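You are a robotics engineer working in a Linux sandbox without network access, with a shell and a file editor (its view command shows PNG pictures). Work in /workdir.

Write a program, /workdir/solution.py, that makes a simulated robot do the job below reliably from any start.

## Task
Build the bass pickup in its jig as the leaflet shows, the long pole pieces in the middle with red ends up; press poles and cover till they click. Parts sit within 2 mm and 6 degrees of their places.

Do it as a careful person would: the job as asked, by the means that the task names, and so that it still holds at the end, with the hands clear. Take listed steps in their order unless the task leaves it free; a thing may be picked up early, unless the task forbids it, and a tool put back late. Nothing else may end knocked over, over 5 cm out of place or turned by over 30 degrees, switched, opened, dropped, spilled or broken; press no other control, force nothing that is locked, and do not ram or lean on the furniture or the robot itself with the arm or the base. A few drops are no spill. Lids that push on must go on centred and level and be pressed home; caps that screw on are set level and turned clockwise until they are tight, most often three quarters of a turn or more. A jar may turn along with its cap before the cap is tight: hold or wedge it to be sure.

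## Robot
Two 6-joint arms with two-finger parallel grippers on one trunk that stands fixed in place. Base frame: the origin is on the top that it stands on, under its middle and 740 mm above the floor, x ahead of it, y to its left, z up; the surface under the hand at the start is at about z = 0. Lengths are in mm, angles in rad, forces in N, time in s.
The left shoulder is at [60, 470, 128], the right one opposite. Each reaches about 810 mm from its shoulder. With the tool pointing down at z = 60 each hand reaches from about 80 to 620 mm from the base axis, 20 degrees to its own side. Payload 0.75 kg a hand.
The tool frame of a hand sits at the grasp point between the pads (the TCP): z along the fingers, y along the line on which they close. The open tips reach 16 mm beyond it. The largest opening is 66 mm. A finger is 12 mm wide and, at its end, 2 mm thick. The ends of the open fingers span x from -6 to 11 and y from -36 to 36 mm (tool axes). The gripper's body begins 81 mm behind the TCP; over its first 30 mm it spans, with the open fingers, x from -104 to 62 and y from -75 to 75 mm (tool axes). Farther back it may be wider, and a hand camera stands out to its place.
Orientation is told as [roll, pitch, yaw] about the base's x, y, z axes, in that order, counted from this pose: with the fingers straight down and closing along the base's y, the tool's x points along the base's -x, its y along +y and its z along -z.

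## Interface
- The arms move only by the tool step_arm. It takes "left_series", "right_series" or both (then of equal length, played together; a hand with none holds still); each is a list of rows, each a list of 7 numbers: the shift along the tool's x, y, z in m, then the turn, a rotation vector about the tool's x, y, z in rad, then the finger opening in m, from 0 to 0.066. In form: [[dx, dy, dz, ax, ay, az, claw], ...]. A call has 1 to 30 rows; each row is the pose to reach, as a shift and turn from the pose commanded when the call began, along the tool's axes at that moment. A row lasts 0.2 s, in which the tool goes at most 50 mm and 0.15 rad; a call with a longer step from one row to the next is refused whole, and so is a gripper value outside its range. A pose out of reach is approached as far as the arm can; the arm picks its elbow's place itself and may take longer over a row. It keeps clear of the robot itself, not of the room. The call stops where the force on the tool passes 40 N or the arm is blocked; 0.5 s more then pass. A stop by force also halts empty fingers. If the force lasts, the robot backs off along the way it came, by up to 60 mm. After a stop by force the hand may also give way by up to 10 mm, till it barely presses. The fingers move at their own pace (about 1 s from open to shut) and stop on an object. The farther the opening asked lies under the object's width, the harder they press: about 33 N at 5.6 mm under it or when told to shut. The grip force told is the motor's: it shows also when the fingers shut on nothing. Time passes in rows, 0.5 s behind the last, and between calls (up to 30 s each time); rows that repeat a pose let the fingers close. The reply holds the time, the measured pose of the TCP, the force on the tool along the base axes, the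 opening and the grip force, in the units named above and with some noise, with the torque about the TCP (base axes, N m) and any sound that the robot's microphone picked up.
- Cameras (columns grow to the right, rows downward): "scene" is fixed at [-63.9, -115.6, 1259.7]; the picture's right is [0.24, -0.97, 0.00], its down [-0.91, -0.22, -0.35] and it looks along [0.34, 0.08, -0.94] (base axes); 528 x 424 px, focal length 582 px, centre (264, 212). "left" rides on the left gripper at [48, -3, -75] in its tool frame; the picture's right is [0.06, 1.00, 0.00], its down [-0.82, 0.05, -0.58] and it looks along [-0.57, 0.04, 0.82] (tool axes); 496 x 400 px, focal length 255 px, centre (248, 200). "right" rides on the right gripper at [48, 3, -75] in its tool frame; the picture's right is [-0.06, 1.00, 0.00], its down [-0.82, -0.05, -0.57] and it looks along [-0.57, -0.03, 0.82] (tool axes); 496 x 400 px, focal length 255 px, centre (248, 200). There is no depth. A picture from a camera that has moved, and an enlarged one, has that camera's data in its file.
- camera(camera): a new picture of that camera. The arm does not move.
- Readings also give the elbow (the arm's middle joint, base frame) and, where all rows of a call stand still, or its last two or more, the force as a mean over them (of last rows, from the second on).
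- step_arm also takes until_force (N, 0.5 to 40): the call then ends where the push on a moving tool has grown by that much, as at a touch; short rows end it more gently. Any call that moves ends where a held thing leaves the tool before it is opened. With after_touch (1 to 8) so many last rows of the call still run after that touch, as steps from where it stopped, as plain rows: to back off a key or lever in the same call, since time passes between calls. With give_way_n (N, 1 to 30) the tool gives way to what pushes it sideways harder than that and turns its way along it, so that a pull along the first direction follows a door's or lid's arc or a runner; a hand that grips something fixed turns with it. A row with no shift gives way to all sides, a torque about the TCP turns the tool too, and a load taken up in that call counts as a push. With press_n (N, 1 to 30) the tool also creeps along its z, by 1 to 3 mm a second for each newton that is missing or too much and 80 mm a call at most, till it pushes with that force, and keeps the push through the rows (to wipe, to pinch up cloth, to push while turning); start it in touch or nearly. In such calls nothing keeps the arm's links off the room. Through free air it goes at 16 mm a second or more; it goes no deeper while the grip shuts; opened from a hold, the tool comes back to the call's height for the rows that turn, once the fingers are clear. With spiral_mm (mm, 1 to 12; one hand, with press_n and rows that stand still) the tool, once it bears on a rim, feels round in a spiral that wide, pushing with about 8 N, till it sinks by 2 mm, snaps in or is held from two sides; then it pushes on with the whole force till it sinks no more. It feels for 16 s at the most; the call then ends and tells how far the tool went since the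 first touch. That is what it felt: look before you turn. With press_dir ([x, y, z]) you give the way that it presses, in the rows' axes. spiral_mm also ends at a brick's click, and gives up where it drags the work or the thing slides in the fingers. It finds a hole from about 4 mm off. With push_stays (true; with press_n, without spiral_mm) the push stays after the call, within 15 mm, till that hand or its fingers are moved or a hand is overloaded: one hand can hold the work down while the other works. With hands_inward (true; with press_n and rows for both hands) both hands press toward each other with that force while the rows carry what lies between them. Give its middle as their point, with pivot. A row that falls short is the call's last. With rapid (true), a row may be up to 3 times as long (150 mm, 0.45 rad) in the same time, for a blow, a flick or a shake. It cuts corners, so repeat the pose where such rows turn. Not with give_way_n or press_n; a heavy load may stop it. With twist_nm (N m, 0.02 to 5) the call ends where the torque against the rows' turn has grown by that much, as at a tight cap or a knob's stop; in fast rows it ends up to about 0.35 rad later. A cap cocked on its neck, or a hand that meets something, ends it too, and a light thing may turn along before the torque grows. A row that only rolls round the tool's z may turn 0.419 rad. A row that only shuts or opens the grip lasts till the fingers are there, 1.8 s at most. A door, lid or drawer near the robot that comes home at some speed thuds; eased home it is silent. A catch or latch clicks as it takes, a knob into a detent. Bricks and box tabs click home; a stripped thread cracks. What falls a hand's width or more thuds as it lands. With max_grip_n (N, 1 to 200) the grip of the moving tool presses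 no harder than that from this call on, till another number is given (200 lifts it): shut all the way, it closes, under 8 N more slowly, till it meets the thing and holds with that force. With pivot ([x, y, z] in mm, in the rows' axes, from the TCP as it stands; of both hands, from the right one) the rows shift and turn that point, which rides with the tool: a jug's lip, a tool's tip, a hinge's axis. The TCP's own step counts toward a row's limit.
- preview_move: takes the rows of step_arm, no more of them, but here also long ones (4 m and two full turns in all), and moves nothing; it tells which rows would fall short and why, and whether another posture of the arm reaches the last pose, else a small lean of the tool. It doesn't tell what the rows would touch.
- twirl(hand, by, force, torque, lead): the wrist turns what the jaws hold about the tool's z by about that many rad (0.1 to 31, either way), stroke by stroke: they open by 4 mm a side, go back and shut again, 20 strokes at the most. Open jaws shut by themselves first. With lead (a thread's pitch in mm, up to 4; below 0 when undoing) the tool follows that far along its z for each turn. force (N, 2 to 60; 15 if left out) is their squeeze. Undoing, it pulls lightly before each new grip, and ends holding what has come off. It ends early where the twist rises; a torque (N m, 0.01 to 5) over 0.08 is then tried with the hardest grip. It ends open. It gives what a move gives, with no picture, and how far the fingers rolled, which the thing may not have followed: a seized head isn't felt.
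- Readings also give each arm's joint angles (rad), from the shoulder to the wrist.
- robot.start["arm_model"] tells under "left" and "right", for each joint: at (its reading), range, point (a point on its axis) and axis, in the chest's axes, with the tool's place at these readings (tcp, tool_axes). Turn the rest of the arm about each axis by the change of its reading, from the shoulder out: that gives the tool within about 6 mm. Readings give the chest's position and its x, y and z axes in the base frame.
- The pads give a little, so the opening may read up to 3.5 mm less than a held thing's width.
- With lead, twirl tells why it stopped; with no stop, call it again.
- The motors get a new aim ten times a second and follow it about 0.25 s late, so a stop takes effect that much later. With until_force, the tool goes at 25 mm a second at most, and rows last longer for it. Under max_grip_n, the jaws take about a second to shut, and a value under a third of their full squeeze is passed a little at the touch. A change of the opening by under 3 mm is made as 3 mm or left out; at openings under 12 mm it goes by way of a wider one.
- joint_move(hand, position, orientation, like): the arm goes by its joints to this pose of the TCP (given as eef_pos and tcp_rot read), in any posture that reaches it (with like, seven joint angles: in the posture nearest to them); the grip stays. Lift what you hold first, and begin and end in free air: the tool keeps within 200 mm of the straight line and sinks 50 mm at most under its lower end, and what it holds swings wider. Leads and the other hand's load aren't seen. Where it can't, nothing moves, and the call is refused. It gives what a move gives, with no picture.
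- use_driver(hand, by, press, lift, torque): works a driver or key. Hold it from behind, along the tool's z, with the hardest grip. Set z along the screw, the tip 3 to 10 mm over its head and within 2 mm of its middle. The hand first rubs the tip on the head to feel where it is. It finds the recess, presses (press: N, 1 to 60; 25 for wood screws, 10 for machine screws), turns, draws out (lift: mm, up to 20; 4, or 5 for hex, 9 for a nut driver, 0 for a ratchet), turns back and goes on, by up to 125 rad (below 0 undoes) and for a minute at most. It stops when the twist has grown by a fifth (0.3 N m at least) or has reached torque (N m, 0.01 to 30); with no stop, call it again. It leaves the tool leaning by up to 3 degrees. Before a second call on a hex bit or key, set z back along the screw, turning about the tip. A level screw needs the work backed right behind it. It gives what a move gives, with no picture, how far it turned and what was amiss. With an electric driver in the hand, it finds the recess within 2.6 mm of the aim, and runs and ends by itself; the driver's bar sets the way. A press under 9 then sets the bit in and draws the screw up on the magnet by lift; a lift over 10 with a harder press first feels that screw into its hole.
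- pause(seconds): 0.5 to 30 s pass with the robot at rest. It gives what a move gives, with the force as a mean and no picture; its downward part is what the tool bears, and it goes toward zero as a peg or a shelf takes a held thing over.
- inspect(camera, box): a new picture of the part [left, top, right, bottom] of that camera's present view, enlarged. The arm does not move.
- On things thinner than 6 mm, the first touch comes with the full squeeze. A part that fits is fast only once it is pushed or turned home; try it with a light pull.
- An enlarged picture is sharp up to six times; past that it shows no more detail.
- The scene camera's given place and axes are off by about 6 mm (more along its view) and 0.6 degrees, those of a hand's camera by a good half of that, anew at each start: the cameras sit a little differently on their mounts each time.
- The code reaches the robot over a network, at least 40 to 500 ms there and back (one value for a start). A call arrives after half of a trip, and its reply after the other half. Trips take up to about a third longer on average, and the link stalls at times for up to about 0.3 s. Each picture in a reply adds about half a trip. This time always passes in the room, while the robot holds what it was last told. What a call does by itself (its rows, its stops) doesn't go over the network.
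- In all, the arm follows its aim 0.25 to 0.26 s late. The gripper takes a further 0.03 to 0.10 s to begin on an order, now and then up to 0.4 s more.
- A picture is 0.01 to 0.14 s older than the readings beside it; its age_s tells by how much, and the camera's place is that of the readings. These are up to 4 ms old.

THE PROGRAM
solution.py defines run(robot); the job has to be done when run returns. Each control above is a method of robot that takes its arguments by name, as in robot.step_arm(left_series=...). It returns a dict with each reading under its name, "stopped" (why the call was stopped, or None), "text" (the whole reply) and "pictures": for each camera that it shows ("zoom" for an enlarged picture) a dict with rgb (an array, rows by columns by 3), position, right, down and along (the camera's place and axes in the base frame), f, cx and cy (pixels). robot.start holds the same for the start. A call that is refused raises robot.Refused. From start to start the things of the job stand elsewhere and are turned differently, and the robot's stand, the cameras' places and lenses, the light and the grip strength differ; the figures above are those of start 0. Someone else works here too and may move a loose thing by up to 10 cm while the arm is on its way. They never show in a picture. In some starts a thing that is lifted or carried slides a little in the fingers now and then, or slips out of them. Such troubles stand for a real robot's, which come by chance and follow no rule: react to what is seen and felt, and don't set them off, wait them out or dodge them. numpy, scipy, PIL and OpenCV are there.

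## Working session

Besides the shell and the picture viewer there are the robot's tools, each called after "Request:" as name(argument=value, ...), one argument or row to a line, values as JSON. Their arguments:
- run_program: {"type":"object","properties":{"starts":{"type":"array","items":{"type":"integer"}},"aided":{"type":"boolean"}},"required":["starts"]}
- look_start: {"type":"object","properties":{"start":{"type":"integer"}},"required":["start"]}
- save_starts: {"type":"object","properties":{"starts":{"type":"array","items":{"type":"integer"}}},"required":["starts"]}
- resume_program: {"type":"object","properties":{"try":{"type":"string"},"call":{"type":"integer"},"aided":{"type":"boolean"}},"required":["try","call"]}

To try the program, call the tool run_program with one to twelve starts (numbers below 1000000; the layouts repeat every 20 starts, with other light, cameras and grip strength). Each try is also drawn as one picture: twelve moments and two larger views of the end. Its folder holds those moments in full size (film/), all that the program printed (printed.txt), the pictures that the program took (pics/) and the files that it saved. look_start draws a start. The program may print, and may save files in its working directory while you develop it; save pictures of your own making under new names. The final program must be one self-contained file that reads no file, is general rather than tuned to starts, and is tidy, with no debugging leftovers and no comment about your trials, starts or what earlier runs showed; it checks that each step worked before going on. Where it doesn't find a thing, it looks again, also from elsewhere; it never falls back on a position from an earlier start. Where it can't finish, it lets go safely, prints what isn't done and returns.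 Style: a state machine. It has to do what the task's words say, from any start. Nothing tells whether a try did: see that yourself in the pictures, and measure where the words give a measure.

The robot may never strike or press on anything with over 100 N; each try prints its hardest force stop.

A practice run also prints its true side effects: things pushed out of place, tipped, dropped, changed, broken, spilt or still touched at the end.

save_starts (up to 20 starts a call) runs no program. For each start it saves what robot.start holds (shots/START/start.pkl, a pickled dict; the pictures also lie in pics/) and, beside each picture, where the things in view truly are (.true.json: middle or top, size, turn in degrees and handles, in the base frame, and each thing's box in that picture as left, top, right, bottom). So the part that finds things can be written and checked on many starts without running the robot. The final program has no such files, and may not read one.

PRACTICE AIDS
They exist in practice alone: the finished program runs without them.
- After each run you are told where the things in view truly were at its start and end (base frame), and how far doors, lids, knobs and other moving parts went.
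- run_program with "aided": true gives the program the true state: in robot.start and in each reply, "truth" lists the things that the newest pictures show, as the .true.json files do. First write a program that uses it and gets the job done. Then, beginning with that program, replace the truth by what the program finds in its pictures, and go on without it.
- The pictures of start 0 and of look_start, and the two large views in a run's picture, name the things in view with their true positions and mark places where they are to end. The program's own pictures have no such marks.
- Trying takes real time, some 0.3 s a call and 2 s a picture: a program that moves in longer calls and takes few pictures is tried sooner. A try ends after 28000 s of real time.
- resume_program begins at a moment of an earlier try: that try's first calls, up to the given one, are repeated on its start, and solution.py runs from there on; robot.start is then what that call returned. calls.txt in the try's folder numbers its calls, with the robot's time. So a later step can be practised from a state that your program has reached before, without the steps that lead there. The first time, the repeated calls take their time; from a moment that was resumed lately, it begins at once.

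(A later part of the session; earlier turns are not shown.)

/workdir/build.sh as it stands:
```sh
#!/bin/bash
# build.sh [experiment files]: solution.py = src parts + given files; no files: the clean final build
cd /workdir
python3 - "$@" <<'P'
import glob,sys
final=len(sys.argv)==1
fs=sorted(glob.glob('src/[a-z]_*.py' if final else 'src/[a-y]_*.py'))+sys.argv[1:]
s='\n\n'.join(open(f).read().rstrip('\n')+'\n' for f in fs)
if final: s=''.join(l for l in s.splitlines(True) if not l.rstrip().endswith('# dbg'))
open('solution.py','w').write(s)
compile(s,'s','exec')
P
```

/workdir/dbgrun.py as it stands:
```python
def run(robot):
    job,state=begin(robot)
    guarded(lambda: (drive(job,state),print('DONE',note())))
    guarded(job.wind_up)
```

```bash
cd /workdir && cat src/c_parts.py
```

```text
def finger_edges(gap):
    outer, corner, near, far, root = FINGER
    edges = []
    for s in (1, -1):
        side = lambda point: (point + [0, gap / 2, 0]) * [1, s, 1]
        edges += [line(side(outer), side(corner + 0.08 * (outer - corner)), UP, 0.7),
                  line(side(near + 0.08 * (far - near)), side(far + 0.08 * (near - far)),
                       [0, -s, 0], 0.7),
                  line(side(far + 0.08 * (root - far)), side(root), [0, -s, 0], 1.0)]
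    return np.vstack(edges)


def finger_bodies(gap):
    """Points whose hull covers each finger as its own camera sees it."""
    outer, corner, near, far, root = FINGER
    points = np.vstack([FINGER, corner + 3 * (outer - corner), far + 3.2 * (root - far),
                        [[14, 60, -24], [-20, 60, -45], [14, 38, -6]]])
    return [(points + [0, gap / 2, 0]) * [1, s, 1] for s in (1, -1)]


def camera_error(view, gap):
    """What moves the hand camera from its given to its true place; the view is in tool axes."""
    edge = finger_edges(gap)
    light = np.log(view.soft @ LIGHT + 10).astype(np.float32)
    steps = np.meshgrid(np.arange(-12, 12.1, 0.6), np.arange(-12, 12.1, 0.6), np.arange(-14, 14.1, 1.4))
    shifts = np.stack(steps, -1).reshape(-1, 1, 3) @ view.pose.R.T
    outer, inner = (view.sample(light, view.project(edge[::4, :3] + s * edge[::4, 6:] + shifts))
                    for s in (0.7, -0.7))
    shift = shifts[np.argmax(np.clip(outer - inner, -0.3, 0.3).mean(1)), 0]
    pose, tally = fit([view], lambda eye: [(edge, LIGHT)], Pose(p=shift), [0.008] * 3 + [5] * 3, 1.0, TIP)
    return pose.inverse(), share(tally)


def paint_plate(u, v):
    brass = (box(u, v, 28, 48) & ~box(u, v, 25, 45)) | (box(u, v, 12, 58) & ~box(u, v, 25, 45))
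    return 1.0 * (brass | spots(u, v, HOLES, 4.6)) - 0.8 * ~box(u, v, 44, 74)


def plate_edges(eye, empty=HOLES):
    top, foot = rectangle(24.92, 44.9, PLATE_Z), rectangle(24.92, 44.9, FLOOR_Z)
    near = facing(top, eye) > 0
    sides = np.vstack([top[~near], foot[near]])
    rims = [np.zeros((0, 9))]
    for x, y in empty:
        rim, floor = circle([x, y, PLATE_Z], HOLE_R), circle([x, y, FLOOR_Z], HOLE_R)
        if eye[2] - PLATE_Z > 0.62 * np.hypot(eye[0] - x, eye[1] - y):
            rims += [rim[facing(rim, eye) > 0.45], floor[facing(floor, eye) < -0.6]]
    return [(sides, YELLOW), (np.vstack(rims), -YELLOW)]


def grid_lines(axis, around, half):
    """The mat's lines that cross one axis of the plate's frame, near a point."""
    edges = []
    first = np.ceil((around[axis] - half - GRID_PHASE) / GRID) * GRID + GRID_PHASE
    for at in np.arange(first, around[axis] + half, GRID):
        ends = np.full((2, 3), MAT_Z)
        ends[:, axis], ends[:, 1 - axis] = at, around[1 - axis] + np.array([-half, half])
        edge = line(*ends, np.eye(3)[axis], 4.0)
        edges.append(edge[np.abs(wrap(edge[:, 1 - axis] - GRID_PHASE, GRID)) > 2])
    return np.vstack(edges)


def on_mat(view, edge, pose):
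    """The samples of an edge that show in blue surroundings."""
    pixels = view.project(pose(edge[:, :3]))
    blue = cv2.erode((blueness(view.soft) > 0.12).astype(np.uint8), np.ones((7, 7), np.uint8))
    return edge[view.sees(pixels) & (view.sample(blue, pixels, cv2.INTER_NEAREST) > 0)]


def grid_phase(view, board, around, half=70.0):
    """Where the mat's lines lie in the board's axes as this view tells."""
    steps = np.arange(-half, half, 0.5)
    points = np.stack(np.broadcast_arrays(around[0] + steps[None], around[1] + steps[:, None], MAT_Z), -1)
    pixels = view.project(board(points))
    colours = view.sample(view.soft, pixels)
    blue = ((blueness(colours) > 0.12) & view.sees(pixels)).astype(np.uint8)
    blue = cv2.erode(blue, np.ones((13, 13), np.uint8))
    light = np.log(colours @ LIGHT + 10).astype(np.float32)
    ridges = np.clip(light - cv2.blur(light, (11, 11)), 0, 0.1) * blue
    phase = []
    for axis in (0, 1):
        folded = ridges.sum(axis).reshape(-1, int(2 * GRID)).sum(0)
        folded = folded / (blue.sum(axis).reshape(-1, int(2 * GRID)).sum(0) + 50)
        folded = sum(np.roll(folded, k) for k in range(-2, 3))
        phase.append((around[axis] - half + 0.5 * np.argmax(folded)) % GRID)
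    return np.array(phase)


def fit_board(view, board, landmarks, around, half, tilt, reach, least=0.2):
    """The board's pose as the baseplate and the mat round a point tell it, or None."""
    grid = [(on_mat(view, grid_lines(axis, around, half), board), "grid") for axis in (0, 1)]
    pose, tally = fit([view], lambda eye: landmarks(eye) + grid, board, [tilt] * 3 + [4, 4, 6], reach, around)
    plate = tally[:-2].sum(0)
    both_ways = all(share([plate, lines]) > 0.5 and plate[0] + lines[0] > 24 for lines in tally[-2:])
    good = both_ways and share(tally) > 0.6 and (plate[1] < 80 or share(plate) > least)
    if not good: print(' no fix', tally.tolist(), note())  # dbg
    return pose if good else None


def track_board(view, board, landmarks):
    """The board's pose, from a guess that is off by less than half a square of the mat, or None."""
    spot = view.size * [0.5, 0.3]
    around = board.inverse()(view.on_plane(spot if view.rays(spot)[2] < -0.5 else spot * [1, 0], MAT_Z))
    pose = fit_board(view, board, landmarks, around, 130, 0.03, 3.0)
    if pose is None:
        guess = board @ Pose(p=[*wrap(grid_phase(view, board, around) - GRID_PHASE, GRID), 0])
        pose = fit_board(view, guess, landmarks, around, 130, 0.03, 4.5)
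    close = pose is not None and np.abs(board.inverse()(pose(around)) - around)[:2].max() < GRID / 2
    return pose if close else None


def find_board(view, around, landmarks):
    """The board's pose, with its baseplate anywhere near a place, or None."""
    res, middle = 0.7, PLATE_Z * UP
    image, seen, places = view.from_above([around[0], around[1], PLATE_Z - 2], (200, 260), res)
    if seen.sum() < 5000:
        return None
    for score, row, column, yaw in match(tint(image, YELLOW), seen, paint_plate, (50, 80), res, 2):
        if score > 0.35:
            pose = level(wrap(yaw, np.pi), places[row, column] * [1, 1, 0])
            pose = fit([view], landmarks, pose, [0.05] * 3 + [8, 8, 15], 4.0, middle)[0]
            for half in (85, 150):
                pose = pose and fit_board(view, pose, landmarks, middle, half, 0.08, 3.5, 0.5)
            if pose is not None:
                return pose
    return None


class Pole:
    """A pole piece.  Its origin is under its foot, z along it."""

    width, half, stroke, zoom = 2 * POLE_R, (POLE_R, POLE_R), PLATE_Z - FLOOR_Z, 4.5
    clearances, entry, usual_spot = (8.0, 4.5, 2.0), (2.2, 3.2), (30, 180)

    def __init__(self, name, height, flat, red, bloom):
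        """bloom is how much nearer than it is its bright end makes it look."""
        self.name, self.height, self.flat, self.red, self.bloom = name, height, flat, red, bloom
        self.top = height * UP
        self.body = np.vstack([circle(z * UP, POLE_R, 12)[:, :3] for z in (0, height)])

    def end(self, z, outward, eye):
        """The near and the far rim of one end, as far as an eye sees them."""
        slope = outward * (eye[2] - z) / max(np.hypot(*eye[:2]), 1e-3)
        rim = (z * UP, self.flat) if slope > -0.7 else ((z - outward * CHAMFER) * UP, POLE_R)
        far = circle(z * UP, self.flat, 16, heading(eye) + np.pi, 1.7 if slope < 1.2 else 3.4)
        return circle(*rim, 22, heading(eye), 2.4), far if slope > 0.3 else far[:0]

    def edges(self, eye, lowest=0.0):
        """What an eye sees of it from that height up: its top, collar, sides and foot."""
        toward, away = heading(eye), max(np.hypot(*eye[:2]), 1e-3)
        near, far = self.end(self.height, 1, eye)
        collar = circle(self.top - (CAP if self.red else CHAMFER) * UP, POLE_R - 0.03, 24, toward, 2.4)
        collar[:, 6:] = 0.3 * collar[:, 6:] - UP
        outs = [turn((toward + s * np.arccos(min(POLE_R / away, 1.0))) * UP)[:, 0] for s in (1, -1)]
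        sides = [line(POLE_R * out + (lowest + 2) * UP, POLE_R * out + self.top - 4 * UP, out, 0.7)
                 for out in outs]
        foot = np.vstack(self.end(0.0, -1, eye))
        return [(near, "any"), (far, "any"), (collar, -RED if self.red else "any"),
                (np.vstack(sides), "any"), (foot[:0] if lowest else foot, "any")]

    def fitted(self, view, guess, loose, reach, lowest=0.0):
        pose, tally = fit([view], lambda eye: self.edges(eye, lowest), guess, loose, reach, self.top)
        if loose[-1] > 1:
            pose = pose.shifted(self.bloom * unit(pose(self.top) - view.pose.p))
        return pose, tally

    def either_way(self, held):
        """The pose in the hand; a plain pole's top is whichever end lies toward the palm."""
        return held @ about(self.top / 2, [0, np.pi, 0]) if held.R[2, 2] > 0 and not self.red else held

    def in_hand(self, view, start, closing, rock=0.2, lowest=0.0):
        """Its pose between the fingers, or None.  There it can only slide and rock."""
        eye, axis = start.inverse()(view.pose.p), start.R.T @ closing
        ray = unit(eye - self.top)
        rocked = [about(self.top, a * axis) for a in np.arange(-rock, rock + 0.01, 0.025)]
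        best, met = None, 0.0
        for depth in (0, -4, 4):
            tries = [start @ pose.shifted(b * np.cross(axis, ray) + c * axis + depth * ray) for pose in rocked
                     for b in np.arange(-4 - 8 * rock, 4 + 8 * rock, 0.35) for c in (-0.7, 0, 0.7)]
            pose = likeliest(view, self.edges(eye, lowest), tries)
            pose, tally = self.fitted(view, pose, [0.03, 0.03, 1e-4, 3, 3, 3], 0.6, lowest)
            if share(tally) < 0.7: print('  held tally', depth, tally.tolist(), note())  # dbg
            if share(tally) > met and (share(tally[:2]) > 0.7 if lowest else tally[-1, 0] >= 8):
                best, met = pose, share(tally)
            if met > 0.85:
                break
        return best if met > (0.7 if lowest else 0.65) else None

    def standing(self, view, foot, doubt, lowest=10.0, loose=(0.003, 2.0, 0.3)):
        """Its pose, upright with its foot near a place, or None.  loose: in tilt, aside, in height."""
        steps = np.arange(-doubt, doubt + 0.1, 0.35)
        tries = [Pose(p=foot + [x, y, 0]) for x in steps for y in steps]
        pose = likeliest(view, self.edges(view.pose.p - foot, lowest), tries)
        tilt, aside, up = loose
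        pose, tally = self.fitted(view, pose, [tilt, tilt, 1e-4, aside, aside, up], 0.6, lowest)
        if SHOW: print('  standing tally', tally.tolist(), note())  # dbg
        clear = share(tally[:3]) > 0.7 and tally[:3, 0].sum() >= 30
        return pose if clear and is_red(view, pose(self.top)) == self.red else None

    def laid(self, middle, along, toward=UP):
        """Its pose when it lies with its top toward along."""
        across = unit(np.cross(along, toward))
        return Pose(np.array([np.cross(across, along), across, along]).T, middle - along * self.height / 2)

    def clearest(self, view, pose, shifts):
        """A score and the pose, at the one of some shifts at which it shows best."""
        tries = [pose.shifted(shift) for shift in shifts]
        scores = clearness(view, self.edges(pose.inverse()(view.pose.p)), tries, 0.7 * view.scale(pose.p))
        caps = view.sample(view.soft, view.project(at_poses(tries, [[POLE_R, 0, self.height - 2.2]])))
        scores += 0.05 * ((tint(caps[:, 0], RED) > 0.55) == self.red)
        return scores.max(), tries[np.argmax(scores)]

    def lying(self, view, middle, doubt):
        """Its pose, lying or leaning with its middle near a point and at that height, or None."""
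        shifts = [(x, y, 0) for x, y in product(np.arange(-doubt, doubt + 0.1, 1.2), repeat=2)]
        levels = [self.clearest(view, self.laid(middle, turn(yaw * UP)[:, 0], view.pose.p - middle), shifts)
                  for yaw in np.arange(0, np.pi * (1 + self.red), 0.12)]
        fits = [self.pitched(view, flat) for _, flat in sorted(levels, key=lambda scored: -scored[0])[:5]]
        met, pose = max(fits, key=lambda fitted: fitted[0])
        along = unit(pose.R[:, 2] * [1, 1, abs(pose.R[2, 2]) > 0.25])
        along = along if self.red or along[2] >= 0 else -along
        return self.laid(view.on_plane(view.project(pose(self.top / 2)), middle[2]), along) if met > 0.7 else None

    def pitched(self, view, flat):
        """How well it fits, and its pose, along the line in the picture on which a level pose lies."""
        shifts = [a * flat.R[:, 2] + b * flat.R[:, 1] for a in np.arange(-7, 7.1, 0.5) for b in (0, -0.6, 0.6)]
        pose = max((self.clearest(view, flat @ about(self.top / 2, [0, pitch, 0]), shifts)
                    for pitch in np.arange(-1.0, 1.01, 0.1)), key=lambda scored: scored[0])[1]
        for reach in (1.5, 0.7):
            pose, tally = fit([view], self.edges, pose, [0.15, 0.1, 1e-4, 0.4, 3, 3], reach,
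                              self.top / 2, 0.4 * view.scale(pose.p))
        heights = (-2, 2.5, self.height / 2, self.height - 2.2, self.height + 2 - 4 * self.red)
        reds = [is_red(view, pose([POLE_R, 0, z])) for z in heights]
        if SHOW: print('  lying tally', tally.tolist(), reds, round(np.degrees(pose.tilt)), note())  # dbg
        clear = min(share(tally[k]) for k in (0, 3, 4)) > 0.55 and reds == [False] * 3 + [self.red] * 2
        return share(tally) * clear, pose

    def near(self, view, guess):
        """Its pose where it rests near a guess, or None."""
        if guess.tilt < UPRIGHT:
            return self.standing(view, guess.p, 8.0, loose=(0.003, 2.0, 3.0))
        return self.lying(view, guess(self.top / 2), 10.0)

    def sightings(self, view, board, around):
        """Places at which something like it shows in a wide view, the nearest to a point first."""
        points = [first_ground(board.inverse(), view, pixel, POLE_R) for pixel in small_things(view, self.red)]
        points = [board(point) for point in points if point[0] < LEAFLET[0]]
        return sorted(points, key=lambda point: np.linalg.norm(point - around))[:12]

    def close_up(self, hand, board, point):
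        """Its pose, standing or lying, in an enlarged picture of a sighting, or None."""
        view = hand.look(point, 6)
        pixel = view.project(point)
        for height, without in product((self.height - 1, self.height / 2), (RACK, None)):
            spot = first_ground(board.inverse(), view, pixel, height, without)
            pose = self.standing(view, board(spot) - height * UP, 4.5)
            if pose is not None:
                return pose
        pose = self.lying(view, point, 13.2)
        if pose is None:
            return None
        middle = pose(self.top / 2)
        ends = [(pose(z * UP), np.hypot(*pose.R[:2, 2]) * POLE_R) for z in (2, self.height / 2, self.height - 2)]
        rise = max(first_ground(board.inverse(), view, view.project(end), above)[2] - end[2] for end, above in ends)
        return pose.shifted(view.on_plane(view.project(middle), middle[2] + rise) - middle)

    def in_place(self, view, home):
        """Its pose at or over its place in the jig, or None."""
        for rise in (0.0, self.stroke):
            pose = self.standing(view, home(rise * UP), 1.5, 12, (0.02, 2.0, 2.0))
            if pose is not None:
                return pose
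        return None


class Slab:
    """A coil or the cover: a block with holes.  Its origin is under its middle, y along it."""

    clearances, zoom = (5.0, 3.0, 1.5), 1.0

    def __init__(self, name, size, corner, lip, holes, hole_r, light, stroke, entry, bite, usual_spot):
        self.name, self.corner, self.lip, self.holes, self.hole_r = name, corner, lip, holes, hole_r
        self.light, self.stroke, self.entry, self.bite = light, stroke, entry, bite
        self.usual_spot = usual_spot
        self.width, self.length, self.height = size
        self.half, self.top = (self.width / 2, self.length / 2), self.height * UP
        self.body = np.array([[x, y, z] for x in (0.5, -0.5) for y in (0.5, -0.5) for z in (0, 1)]) * size

    def edges(self, eye):
        """The far side of its top, its near side, and the near rims of its holes."""
        top, lower = (rectangle(*self.half, self.height - z, self.corner, 1.0) for z in (0, self.lip))
        near = facing(top, eye) > 0
        rims = np.vstack([circle([x, y, self.height], self.hole_r) for x, y in self.holes])
        sides = np.vstack([lower[near]] + [top[near]] * (self.lip > 5))
        return [(top[~near], "any"), (sides, "any"), (rims[facing(rims, eye) > -0.2], "any")]

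    def paint(self, u, v):
        return box(v, u, *self.half) & ~spots(v, u, self.holes, self.hole_r)

    def fitted(self, view, guess, loose, reaches=()):
        """Its pose from a guess, or None.  The near side, with its many edges, is fitted last."""
        for reach in reaches:
            guess = fit([view], lambda eye: self.edges(eye)[::2], guess, loose, reach, self.top)[0]
        guess = self.likeliest(view, [guess @ Pose(p=[0, y, 0]) for y in (0, PITCH, -PITCH)])
        pose, tally = fit([view], self.edges, guess, loose, 1.2, self.top)
        if SHOW or share(tally) < 0.8: print('  slab tally', tally.tolist(), note())  # dbg
        clear = share(tally[:2]) > 0.65 and share(tally[2]) > 0.7 and tally[::2, 0].min() >= 15
        return pose if clear else None

    def likeliest(self, view, poses):
        """The one of many poses at which its top shows as an even face with other colours all round."""
        rims = np.vstack([circle([x, y, self.height], self.hole_r, 10) for x, y in self.holes])
        edge = np.vstack([rectangle(*self.half, self.height, self.corner, 7.0), rims * np.repeat([1, 1, -1], 3)])
        pixels = view.project(at_poses(poses, np.vstack([edge[:, :3] + s * edge[:, 6:] for s in (1.6, -1.2, -3.4)])))
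        outer, inner, deep = np.split(view.sample(view.soft, pixels), 3, axis=1)
        score = contrast(outer, inner) - contrast(inner, deep)
        return poses[int(np.argmax(np.where(view.sees(pixels[:, :len(edge)]), score, 0.06).sum(1)))]

    def either_way(self, held):
        return held

    def in_hand(self, view, start, closing, rock=0.2):
        """Its pose between the fingers, or None.  There it can only slide and rock."""
        loose = [0.1, 0.004, 0.02, 1.5, 3, 3]
        tries = [start @ about(self.top, [a, 0, 0]).shifted([0, y, z]) for a in np.arange(-rock, rock + 0.01, 0.04)
                 for y in np.arange(-40 * rock, 40 * rock + 0.1, 1.0) for z in np.arange(-6, 6.1, 1.5)]
        return self.fitted(view, self.likeliest(view, tries), loose, [1.8]) or self.fitted(view, start, loose)

    def near(self, view, guess):
        """Its pose where it rests near a guess, or None."""
        roll, steps = 0.1 if self.lip > 5 else 0.03, np.arange(-15, 15.1, 1.5)
        for rock in ([0, 0], [0.2, 0], [-0.2, 0], [0, 2 * roll], [0, -2 * roll]):
            tries = [(guess @ about(self.top, [*rock, yaw])).shifted([x, y, 0])
                     for yaw in (0, 0.06, -0.06) for x in steps for y in steps]
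            pose = self.fitted(view, self.likeliest(view, tries), [0.1, roll, 0.1, 6, 6, 6], (3.5, 2.2))
            if pose is not None:
                return pose
        return None

    def sightings(self, view, board, around):
        """Level poses at which something like it shows in a wide view: on the mat, then on the jig."""
        poses = []
        for middle, floor, half in ((around, MAT_Z, (260, 260)), (board.p, 45.0, (90, 110))):
            image, seen, places = view.from_above([*middle[:2], floor + self.height], half, 0.6)
            if seen.sum() > 3000:
                shade = brightness(image) if self.light else dullness(image)
                found = match(shade, seen, self.paint, np.add(self.half[::-1], 5), 0.6, half[0] // 85)
                poses += [level(yaw + np.pi / 2, places[row, column] - self.top)
                          for score, row, column, yaw in found if score > 0.5]
        return poses

    def close_up(self, hand, board, guess):
        """Its pose in an enlarged picture of a sighting, or None."""
        pose = self.near(hand.look(guess(self.top), 3.2), guess)
        return pose if pose is not None and -12 < pose.p[2] < 62 and pose.tilt < 0.6 else None

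    def in_place(self, view, home):
        """Its pose at or over its place in the jig, or None.  The poles then fill its holes."""
        outline = lambda eye: [(self.edges(eye)[0][0], -LIGHT if self.light else LIGHT)]
        fits = [fit([view], outline, home.shifted(rise * UP), [0.03, 0.01, 0.005, 0.2, 0.2, 3], 1.2, self.top)
                for rise in np.arange(0, self.stroke + 2, 3.0)]
        pose, tally = max(fits, key=lambda fitted: share(fitted[1]))
        face = view.project(pose([[x * self.width, y, self.height] for x in (-0.36, 0.36) for y in (-19, 0, 19)]))
        light = np.median(brightness(view.sample(view.soft, face))) > np.median(brightness(view.soft))
        if SHOW or share(tally) < 0.7: print('  in place tally', [t[0].tolist() for _, t in fits], light, note())  # dbg
        return pose if share(tally) > 0.55 and tally[0, 0] > 50 and light == self.light else None


def brightness(rgb):
    return np.log(rgb @ LIGHT + 10).astype(np.float32)


def dullness(rgb):
    """High where the colour is a dark neutral."""
    return np.exp(-((blueness(rgb) + 0.05) / 0.3) ** 2) * np.clip((170 - rgb @ LIGHT) / 50, 0, 1)


def is_red(view, point):
    return bool(tint(view.sample(view.soft, view.project(point)), RED) > 0.55)


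def beside(block, points):
    """How far points of the board's frame are from a block, seen from above (inside: under 0)."""
    return np.max(np.abs(np.asarray(points)[..., :2] - block[0]) - block[1], -1)


def first_ground(to_board, view, pixel, above, without=None):
    """The point in the board's frame at which a pixel's ray is that far above what lies under it."""
    for block in BLOCKS:
        point = to_board(view.on_plane(pixel, block[2] + above))
        if block is not without and beside(block, point) < 0:
            return point
    return to_board(view.on_plane(pixel, above))


def patches(view, mask, least):
    """The pole-sized patches of a mask, no narrower than least: middle, pixels and surroundings of each."""
    scale = view.scale(view.on_plane(view.size * [0.5, 0.25], MAT_Z))
    square = lambda side: np.ones((side, side), np.uint8)
    mask = cv2.morphologyEx(np.uint8(mask & (view.hidden == 0)), cv2.MORPH_OPEN, square(int(least * scale) + 1))
    count, labels, stats, middles = cv2.connectedComponentsWithStats(mask)
    for k in range(1, count):
        size = stats[k, 2:] / view.scale(view.on_plane(middles[k], MAT_Z)) ** np.array([1, 1, 2])
        if 4 * least < size[2] < 440 and size[:2].max() < 40 and view.rays(middles[k])[2] < -0.5:
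            inside = np.uint8(labels == k)
            yield middles[k], inside > 0, cv2.dilate(inside, square(9)) > cv2.dilate(inside, square(5))


def small_things(view, red):
    """Pixels at which something small, either red or of steel, stands out from its surroundings."""
    colours = np.log(view.soft + 10)
    off = colours - cv2.medianBlur(np.uint8(45 * colours), 37) / 45
    odd = np.linalg.norm([0.8 * off @ LIGHT, 1.3 * off @ YELLOW, off @ RED], axis=0)
    masks = [(off @ RED > 0.5, 2.0)] if red else [(off @ LIGHT > 0.3, 3.0), (odd > 0.5, 4.0), (odd > 0.28, 4.0)]
    pixels = []
    for middle, inside, around in (patch for mask in masks for patch in patches(view, *mask)):
        yellow, reddest = np.percentile(colours[inside] @ YELLOW, [20, 80]), np.percentile(colours[inside] @ RED, 90)
        steel = yellow[0] < 0.2 and yellow[1] > -0.15 and reddest < 0.65 and (off[inside] @ LIGHT).max() > -0.3
        apart = np.percentile(np.linalg.norm(colours[around] - np.median(colours[inside], 0), axis=1), 10) > 0.16
        if apart and (reddest > 0.72 if red else steel) and all(np.hypot(*middle - other) > 10 for other in pixels):
            pixels.append(middle)
    return pixels


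LONG = Pole("long pole", 26.0, flat=3.68, red=True, bloom=0.2)
SHORT = Pole("short pole", 22.0, flat=3.58, red=False, bloom=0.7)
COIL = Slab("coil", (23.85, 85.2, 12.0), corner=5.0, lip=1.1, holes=[(0.0, y) for y in PITCHES], hole_r=5.03,
            light=True, stroke=21.5, entry=(7.0, 12.5), bite=6.5, usual_spot=(100, -110))
COVER = Slab("cover", (56.0, 96.0, 19.0), corner=1.5, lip=19.0, holes=HOLES, hole_r=5.17,
             light=False, stroke=16.5, entry=(9.0, 14.5), bite=11.0, usual_spot=(-100, -170))

# The leaflet's steps: each part with its place in the baseplate's frame.
PLAN = ([(LONG, (x, y, FLOOR_Z)) for y in (-9.5, 9.5) for x in ROWS[::-1]]
        + [(SHORT, (x, y, FLOOR_Z)) for y in (-28.5, 28.5) for x in ROWS[::-1]]
        + [(COIL, (x, 0.0, PLATE_Z)) for x in ROWS[::-1]] + [(COVER, (0.0, 0.0, FLOOR_Z))])
```

```bash
cd /workdir && cat src/b_vision.py
```

```text
class View:
    """A picture with the best known pose of its camera."""

    def __init__(self, picture, pose=None):
        self.rgb = np.asarray(picture["rgb"])[..., :3].astype(np.float32)
        self.soft = cv2.GaussianBlur(self.rgb, (0, 0), 1.0)
        self.f = float(picture["f"])
        self.centre = np.array([picture["cx"], picture["cy"]], float) - 0.5
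        self.size = np.array(self.rgb.shape[1::-1])
        self.pose = pose or given_pose(picture)
        self.hidden = np.zeros(self.rgb.shape[:2], np.uint8)

    def project(self, points):
        x = (np.asarray(points, float) - self.pose.p) @ self.pose.R
        return self.f * x[..., :2] / np.maximum(x[..., 2:], 1.0) + self.centre

    def rays(self, pixels):
        pixels = np.asarray(pixels, float)
        x = np.concatenate([(pixels - self.centre) / self.f, np.ones_like(pixels[..., :1])], -1)
        return unit(x @ self.pose.R.T)

    def on_plane(self, pixels, z):
        rays = self.rays(pixels)
        return self.pose.p + rays * (z - self.pose.p[2]) / np.minimum(rays[..., 2:], -1e-3)

    def scale(self, point):
        """Pixels to the mm at that point."""
        return self.f / max(float((point - self.pose.p) @ self.pose.R[:, 2]), 1.0)

    def sample(self, image, pixels, how=cv2.INTER_LINEAR):
        flat = np.clip(np.asarray(pixels, np.float32).reshape(-1, 2), -1e4, 1e4)
        count, width = len(flat), 512
        flat = np.vstack([flat, np.zeros((-count % width or width, 2), np.float32)])
        out = cv2.remap(image, flat.reshape(-1, width, 2), None, how,
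                        borderMode=cv2.BORDER_REPLICATE)
        out = out.reshape(len(flat), -1)[:count]
        return out.reshape(np.shape(pixels)[:-1] + image.shape[2:])

    def sees(self, pixels, margin=3):
        inside = np.all((pixels > margin) & (pixels < self.size - 1 - margin), -1)
        return inside & (self.sample(self.hidden, pixels, cv2.INTER_NEAREST) == 0)

    def hide(self, points, grow=3):
        """Marks the outline of a convex thing as hiding what lies behind it."""
        hull = cv2.convexHull(np.clip(self.project(points), -5e3, 5e3).astype(np.int32))
        cv2.fillConvexPoly(self.hidden, hull, 1)
        if grow:
            cv2.polylines(self.hidden, [hull], True, 1, 2 * int(grow))

    def from_above(self, centre, half, res):
        """The level plane through centre as a map; also where it is seen, and its places."""
        x = centre[0] + np.arange(-half[0], half[0], 1 / res)
        y = centre[1] + np.arange(-half[1], half[1], 1 / res)
        places = np.stack(np.broadcast_arrays(x[None], y[:, None], centre[2]), -1)
        pixels = self.project(places)
        blur = 0.4 * self.scale(np.asarray(centre, float)) / res
        image = cv2.GaussianBlur(self.rgb, (0, 0), float(np.clip(blur, 0.5, 4)))
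        return self.sample(image, pixels), self.sees(pixels, 1), places


def given_pose(picture):
    axes = np.array([picture["right"], picture["down"], picture["along"]], float).T
    return Pose(orthonormal(axes), picture["position"])


def tint(rgb, direction):
    """How far the colour lies that way, whatever the brightness."""
    return np.log(rgb + 10.0) @ direction


def blueness(rgb):
    return np.log(rgb[..., 2] + 10.0) - np.log(rgb[..., 0] + 10.0)


# An edge is an array of samples: place, direction along it, direction across it.

def line(a, b, across, step=2.0):
    a, b = np.array(a, float), np.array(b, float)
    n = max(2, int(np.linalg.norm(b - a) / step))
    places = a + (b - a) * ((np.arange(n) + 0.5) / n)[:, None]
    return np.hstack([places, np.tile(unit(b - a), (n, 1)), np.tile(across, (n, 1))])


def circle(centre, radius, n=24, middle=0.0, span=2 * np.pi):
    a = middle + span * ((np.arange(n) + 0.5) / n - 0.5)
    out = np.stack([np.cos(a), np.sin(a), 0 * a], 1)
    return np.hstack([np.array(centre, float) + radius * out, np.cross(UP, out), out])


def rectangle(a, b, z, corner=1.5, step=2.0):
    sides = [line([s * a, corner - b, z], [s * a, b - corner, z], [s, 0, 0], step) for s in (1, -1)]
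    ends = [line([corner - a, s * b, z], [a - corner, s * b, z], [0, s, 0], step) for s in (1, -1)]
    return np.vstack(sides + ends)


def facing(edge, eye):
    """Cosine between each sample's outward direction and the level way to the eye."""
    return np.sum(unit((eye - edge[:, :3]) * [1, 1, 0]) * edge[:, 6:], 1)


def placed(edge, pose):
    return np.hstack([pose(edge[:, :3]), edge[:, 3:6] @ pose.R.T, edge[:, 6:] @ pose.R.T])


def profiles(view, edge, reach):
    """Colours across each sample of an edge, reach pixels to either side."""
    pixels = view.project(edge[:, :3])
    along = unit(view.project(edge[:, :3] + 0.1 * edge[:, 3:6]) - pixels)
    across = np.stack([-along[:, 1], along[:, 0]], 1)
    outward = view.project(edge[:, :3] + 0.1 * edge[:, 6:]) - pixels
    across *= np.where(np.sum(across * outward, 1) < 0, -1, 1)[:, None]
    row = pixels[:, None] + np.arange(-reach, reach + 1.0)[None, :, None] * across[:, None]
    colours = sum(view.sample(view.soft, row + k * along[:, None]) for k in (-2, 0, 2)) / 3
    return pixels, across, colours


def find_edge(view, edge, colour, reach):
    """Seeks each sample's edge nearby; gives its pixel, normal and strength (0: none).

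    colour is the way the colour changes outward, "any" or "grid" (a light line on blue).
    """
    pixels, across, colours = profiles(view, edge, reach + 4)
    light = colours @ LIGHT
    if isinstance(colour, str) and colour == "grid":
        score = light[:, 3:-3] - np.maximum(light[:, :-6], light[:, 6:])
        score = score * (blueness(colours).min(1) > 0.1)[:, None]
    else:
        change = (colours[:, 4:-2] - colours[:, 2:-4]) / 2
        score = np.linalg.norm(change, axis=2) / 1.7 if isinstance(colour, str) else change @ colour
    steps = np.arange(-reach - 1, reach + 2.0)
    relative = score / (light[:, 3:-3] + 25)
    peak = (score[:, 1:-1] >= score[:, :-2]) & (score[:, 1:-1] >= score[:, 2:])
    near = 1 - 0.5 * (steps[1:-1] / (reach + 1)) ** 2
    k = np.argmax(relative[:, 1:-1] * peak * near, 1) + 1
    i = np.arange(len(k))
    a, b, c = score[i, k - 1], score[i, k], score[i, k + 1]
    offset = steps[k] + np.clip(0.5 * (a - c) / np.minimum(a - 2 * b + c, -1e-6), -0.5, 0.5)
    found = pixels + offset[:, None] * across
    good = peak[i, k - 1] & (relative[i, k] > 0.012) & (b > 0.9) & view.sees(found)
    return found, across, np.where(good, relative[i, k], 0.0)


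def fit(views, model, pose, loose, reach, pivot=None, within=1.2):
    """Moves a model's pose till its edges lie on those of the views.

    model(eye) lists (edge, colour) in its own frame as seen from eye.  loose is the
    doubt in the pose: three turns and three shifts, in the model's axes, about pivot.
    reach is how far edges are sought at first, in mm.  Gives the pose and, for each
    edge, how many of its samples were met within so many pixels and how many were in sight.
    """
    pivot = np.zeros(3) if pivot is None else np.asarray(pivot, float)
    prior = np.diag(1 / np.asarray(loose, float) ** 2)
    start, x = pose, np.zeros(6)
    models = [model(pose.inverse()(view.pose.p)) for view in views]
    scales = [view.scale(pose(pivot)) for view in views]
    rounds = 2 + max(0, int(np.ceil(np.log(max(reach * max(scales), 2) / 2) / np.log(1.6))))
    for k in range(rounds):
        marks = []
        for view, edges, scale in zip(views, models, scales):
            pixels = int(max(2, round(reach * scale / 1.6 ** k)))
            for number, (edge, colour) in enumerate(edges):
                edge = edge[view.sees(view.project(pose(edge[:, :3])))]
                if len(edge):
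                    found = find_edge(view, placed(edge, pose), colour, pixels)
                    marks.append((view, number, edge[:, :3], *found, pixels))
        for _ in range(4):
            H, g = prior.copy(), -prior @ x
            for view, _, points, found, across, strength, pixels in marks:
                miss = np.sum((found - view.project(pose(points))) * across, 1)
                cam = (pose(points) - view.pose.p) @ view.pose.R
                depth = np.maximum(cam[:, 2:], 1.0)
                slope = np.hstack([across, -np.sum(across * cam[:, :2], 1)[:, None] / depth])
                slope = view.f / depth * slope @ view.pose.R.T @ start.R
                J = np.hstack([np.cross((points - pivot) @ turn(x[:3]).T, slope), slope])
                spread = max(0.5, pixels / 4)
                w = np.minimum(strength / 0.04, 1) / (1 + (miss / spread) ** 2) / (2 * spread) ** 2
                H += J.T @ (J * w[:, None])
                g += J.T @ (w * miss)
            x += np.linalg.solve(H, g)
            pose = start @ Pose(turn(x[:3]), pivot + x[3:] - turn(x[:3]) @ pivot)
    tally = np.zeros((len(models[0]), 2), int)
    for view, number, points, found, across, strength, _ in marks:
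        miss = np.sum((found - view.project(pose(points))) * across, 1)
        tally[number] += [np.sum((strength > 0) & (np.abs(miss) < within)), len(points)]
    return pose, tally


def at_poses(poses, points):
    return np.einsum("nij,mj->nmi", [pose.R for pose in poses], points) + [pose.p[None] for pose in poses]


def contrast(a, b):
    return np.minimum(np.linalg.norm(a - b, axis=-1) / ((a + b) @ LIGHT / 2 + 25), 0.25)


def clearness(view, edges, poses, width):
    """For each of many poses, how clearly the colour changes across the edges."""
    edge = np.vstack([edge[::2] for edge, _ in edges])
    pixels = view.project(at_poses(poses, edge[:, :3]))
    along = unit(view.project(at_poses(poses, edge[:, :3] + 0.1 * edge[:, 3:6])) - pixels)
    across = width * along[..., ::-1] * [-1, 1]
    change = contrast(view.sample(view.soft, pixels + across), view.sample(view.soft, pixels - across))
    return np.where(view.sees(pixels), change, 0.08).mean(1)


def likeliest(view, edges, poses):
    return poses[int(np.argmax(clearness(view, edges, poses, 2.0)))]


def share(tally):
    met, sought = np.reshape(tally, (-1, 2)).sum(0)
    return met / max(sought, 1)


def match(image, seen, paint, half, res, count=1, step=6):
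    """Best matches of a painted pattern in a map: (score, row, column, yaw) each."""
    image = np.where(seen, image, np.median(image[seen])).astype(np.float32)
    n = int(np.hypot(*half) * res) + 1
    image = cv2.copyMakeBorder(image, n, n, n, n, cv2.BORDER_REPLICATE)
    y, x = np.mgrid[-n:n + 1, -n:n + 1] / res
    best, yaws = np.full(seen.shape, -1.0), np.zeros(seen.shape)
    for yaw in np.radians(np.arange(0, 180, step)):
        u, v = x * np.cos(yaw) + y * np.sin(yaw), y * np.cos(yaw) - x * np.sin(yaw)
        inside = ((np.abs(u) < half[0]) & (np.abs(v) < half[1])).astype(np.float32)
        pattern = cv2.GaussianBlur(paint(u, v).astype(np.float32), (0, 0), 1.2 * res)
        pattern = (pattern - pattern[inside > 0].mean()) * inside
        total, squares, product = (cv2.matchTemplate(a, b, cv2.TM_CCORR) for a, b in (
            (image, inside), (image * image, inside), (image, pattern)))
        spread = np.maximum(squares - total ** 2 / inside.sum(), 0) + 0.03 ** 2 * inside.sum()
        score = product / np.sqrt(spread * np.sum(pattern ** 2))
        yaws[score > best] = yaw
        best = np.maximum(best, score)
    best[~seen] = -1
    found = []
    for _ in range(count):
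        row, column = np.unravel_index(np.argmax(best), best.shape)
        found.append((float(best[row, column]), row, column, yaws[row, column]))
        cv2.circle(best, (int(column), int(row)), int(min(half) * res * 1.2), -1, -1)
    return found


def spots(u, v, places, radius):
    return np.any([np.hypot(u - x, v - y) < radius for x, y in places], 0)


def box(u, v, a, b):
    return (np.abs(u) < a) & (np.abs(v) < b)
```

```bash
cd /workdir && ./build.sh dbg.py dbgrun.py
```

```text
(no output)
```

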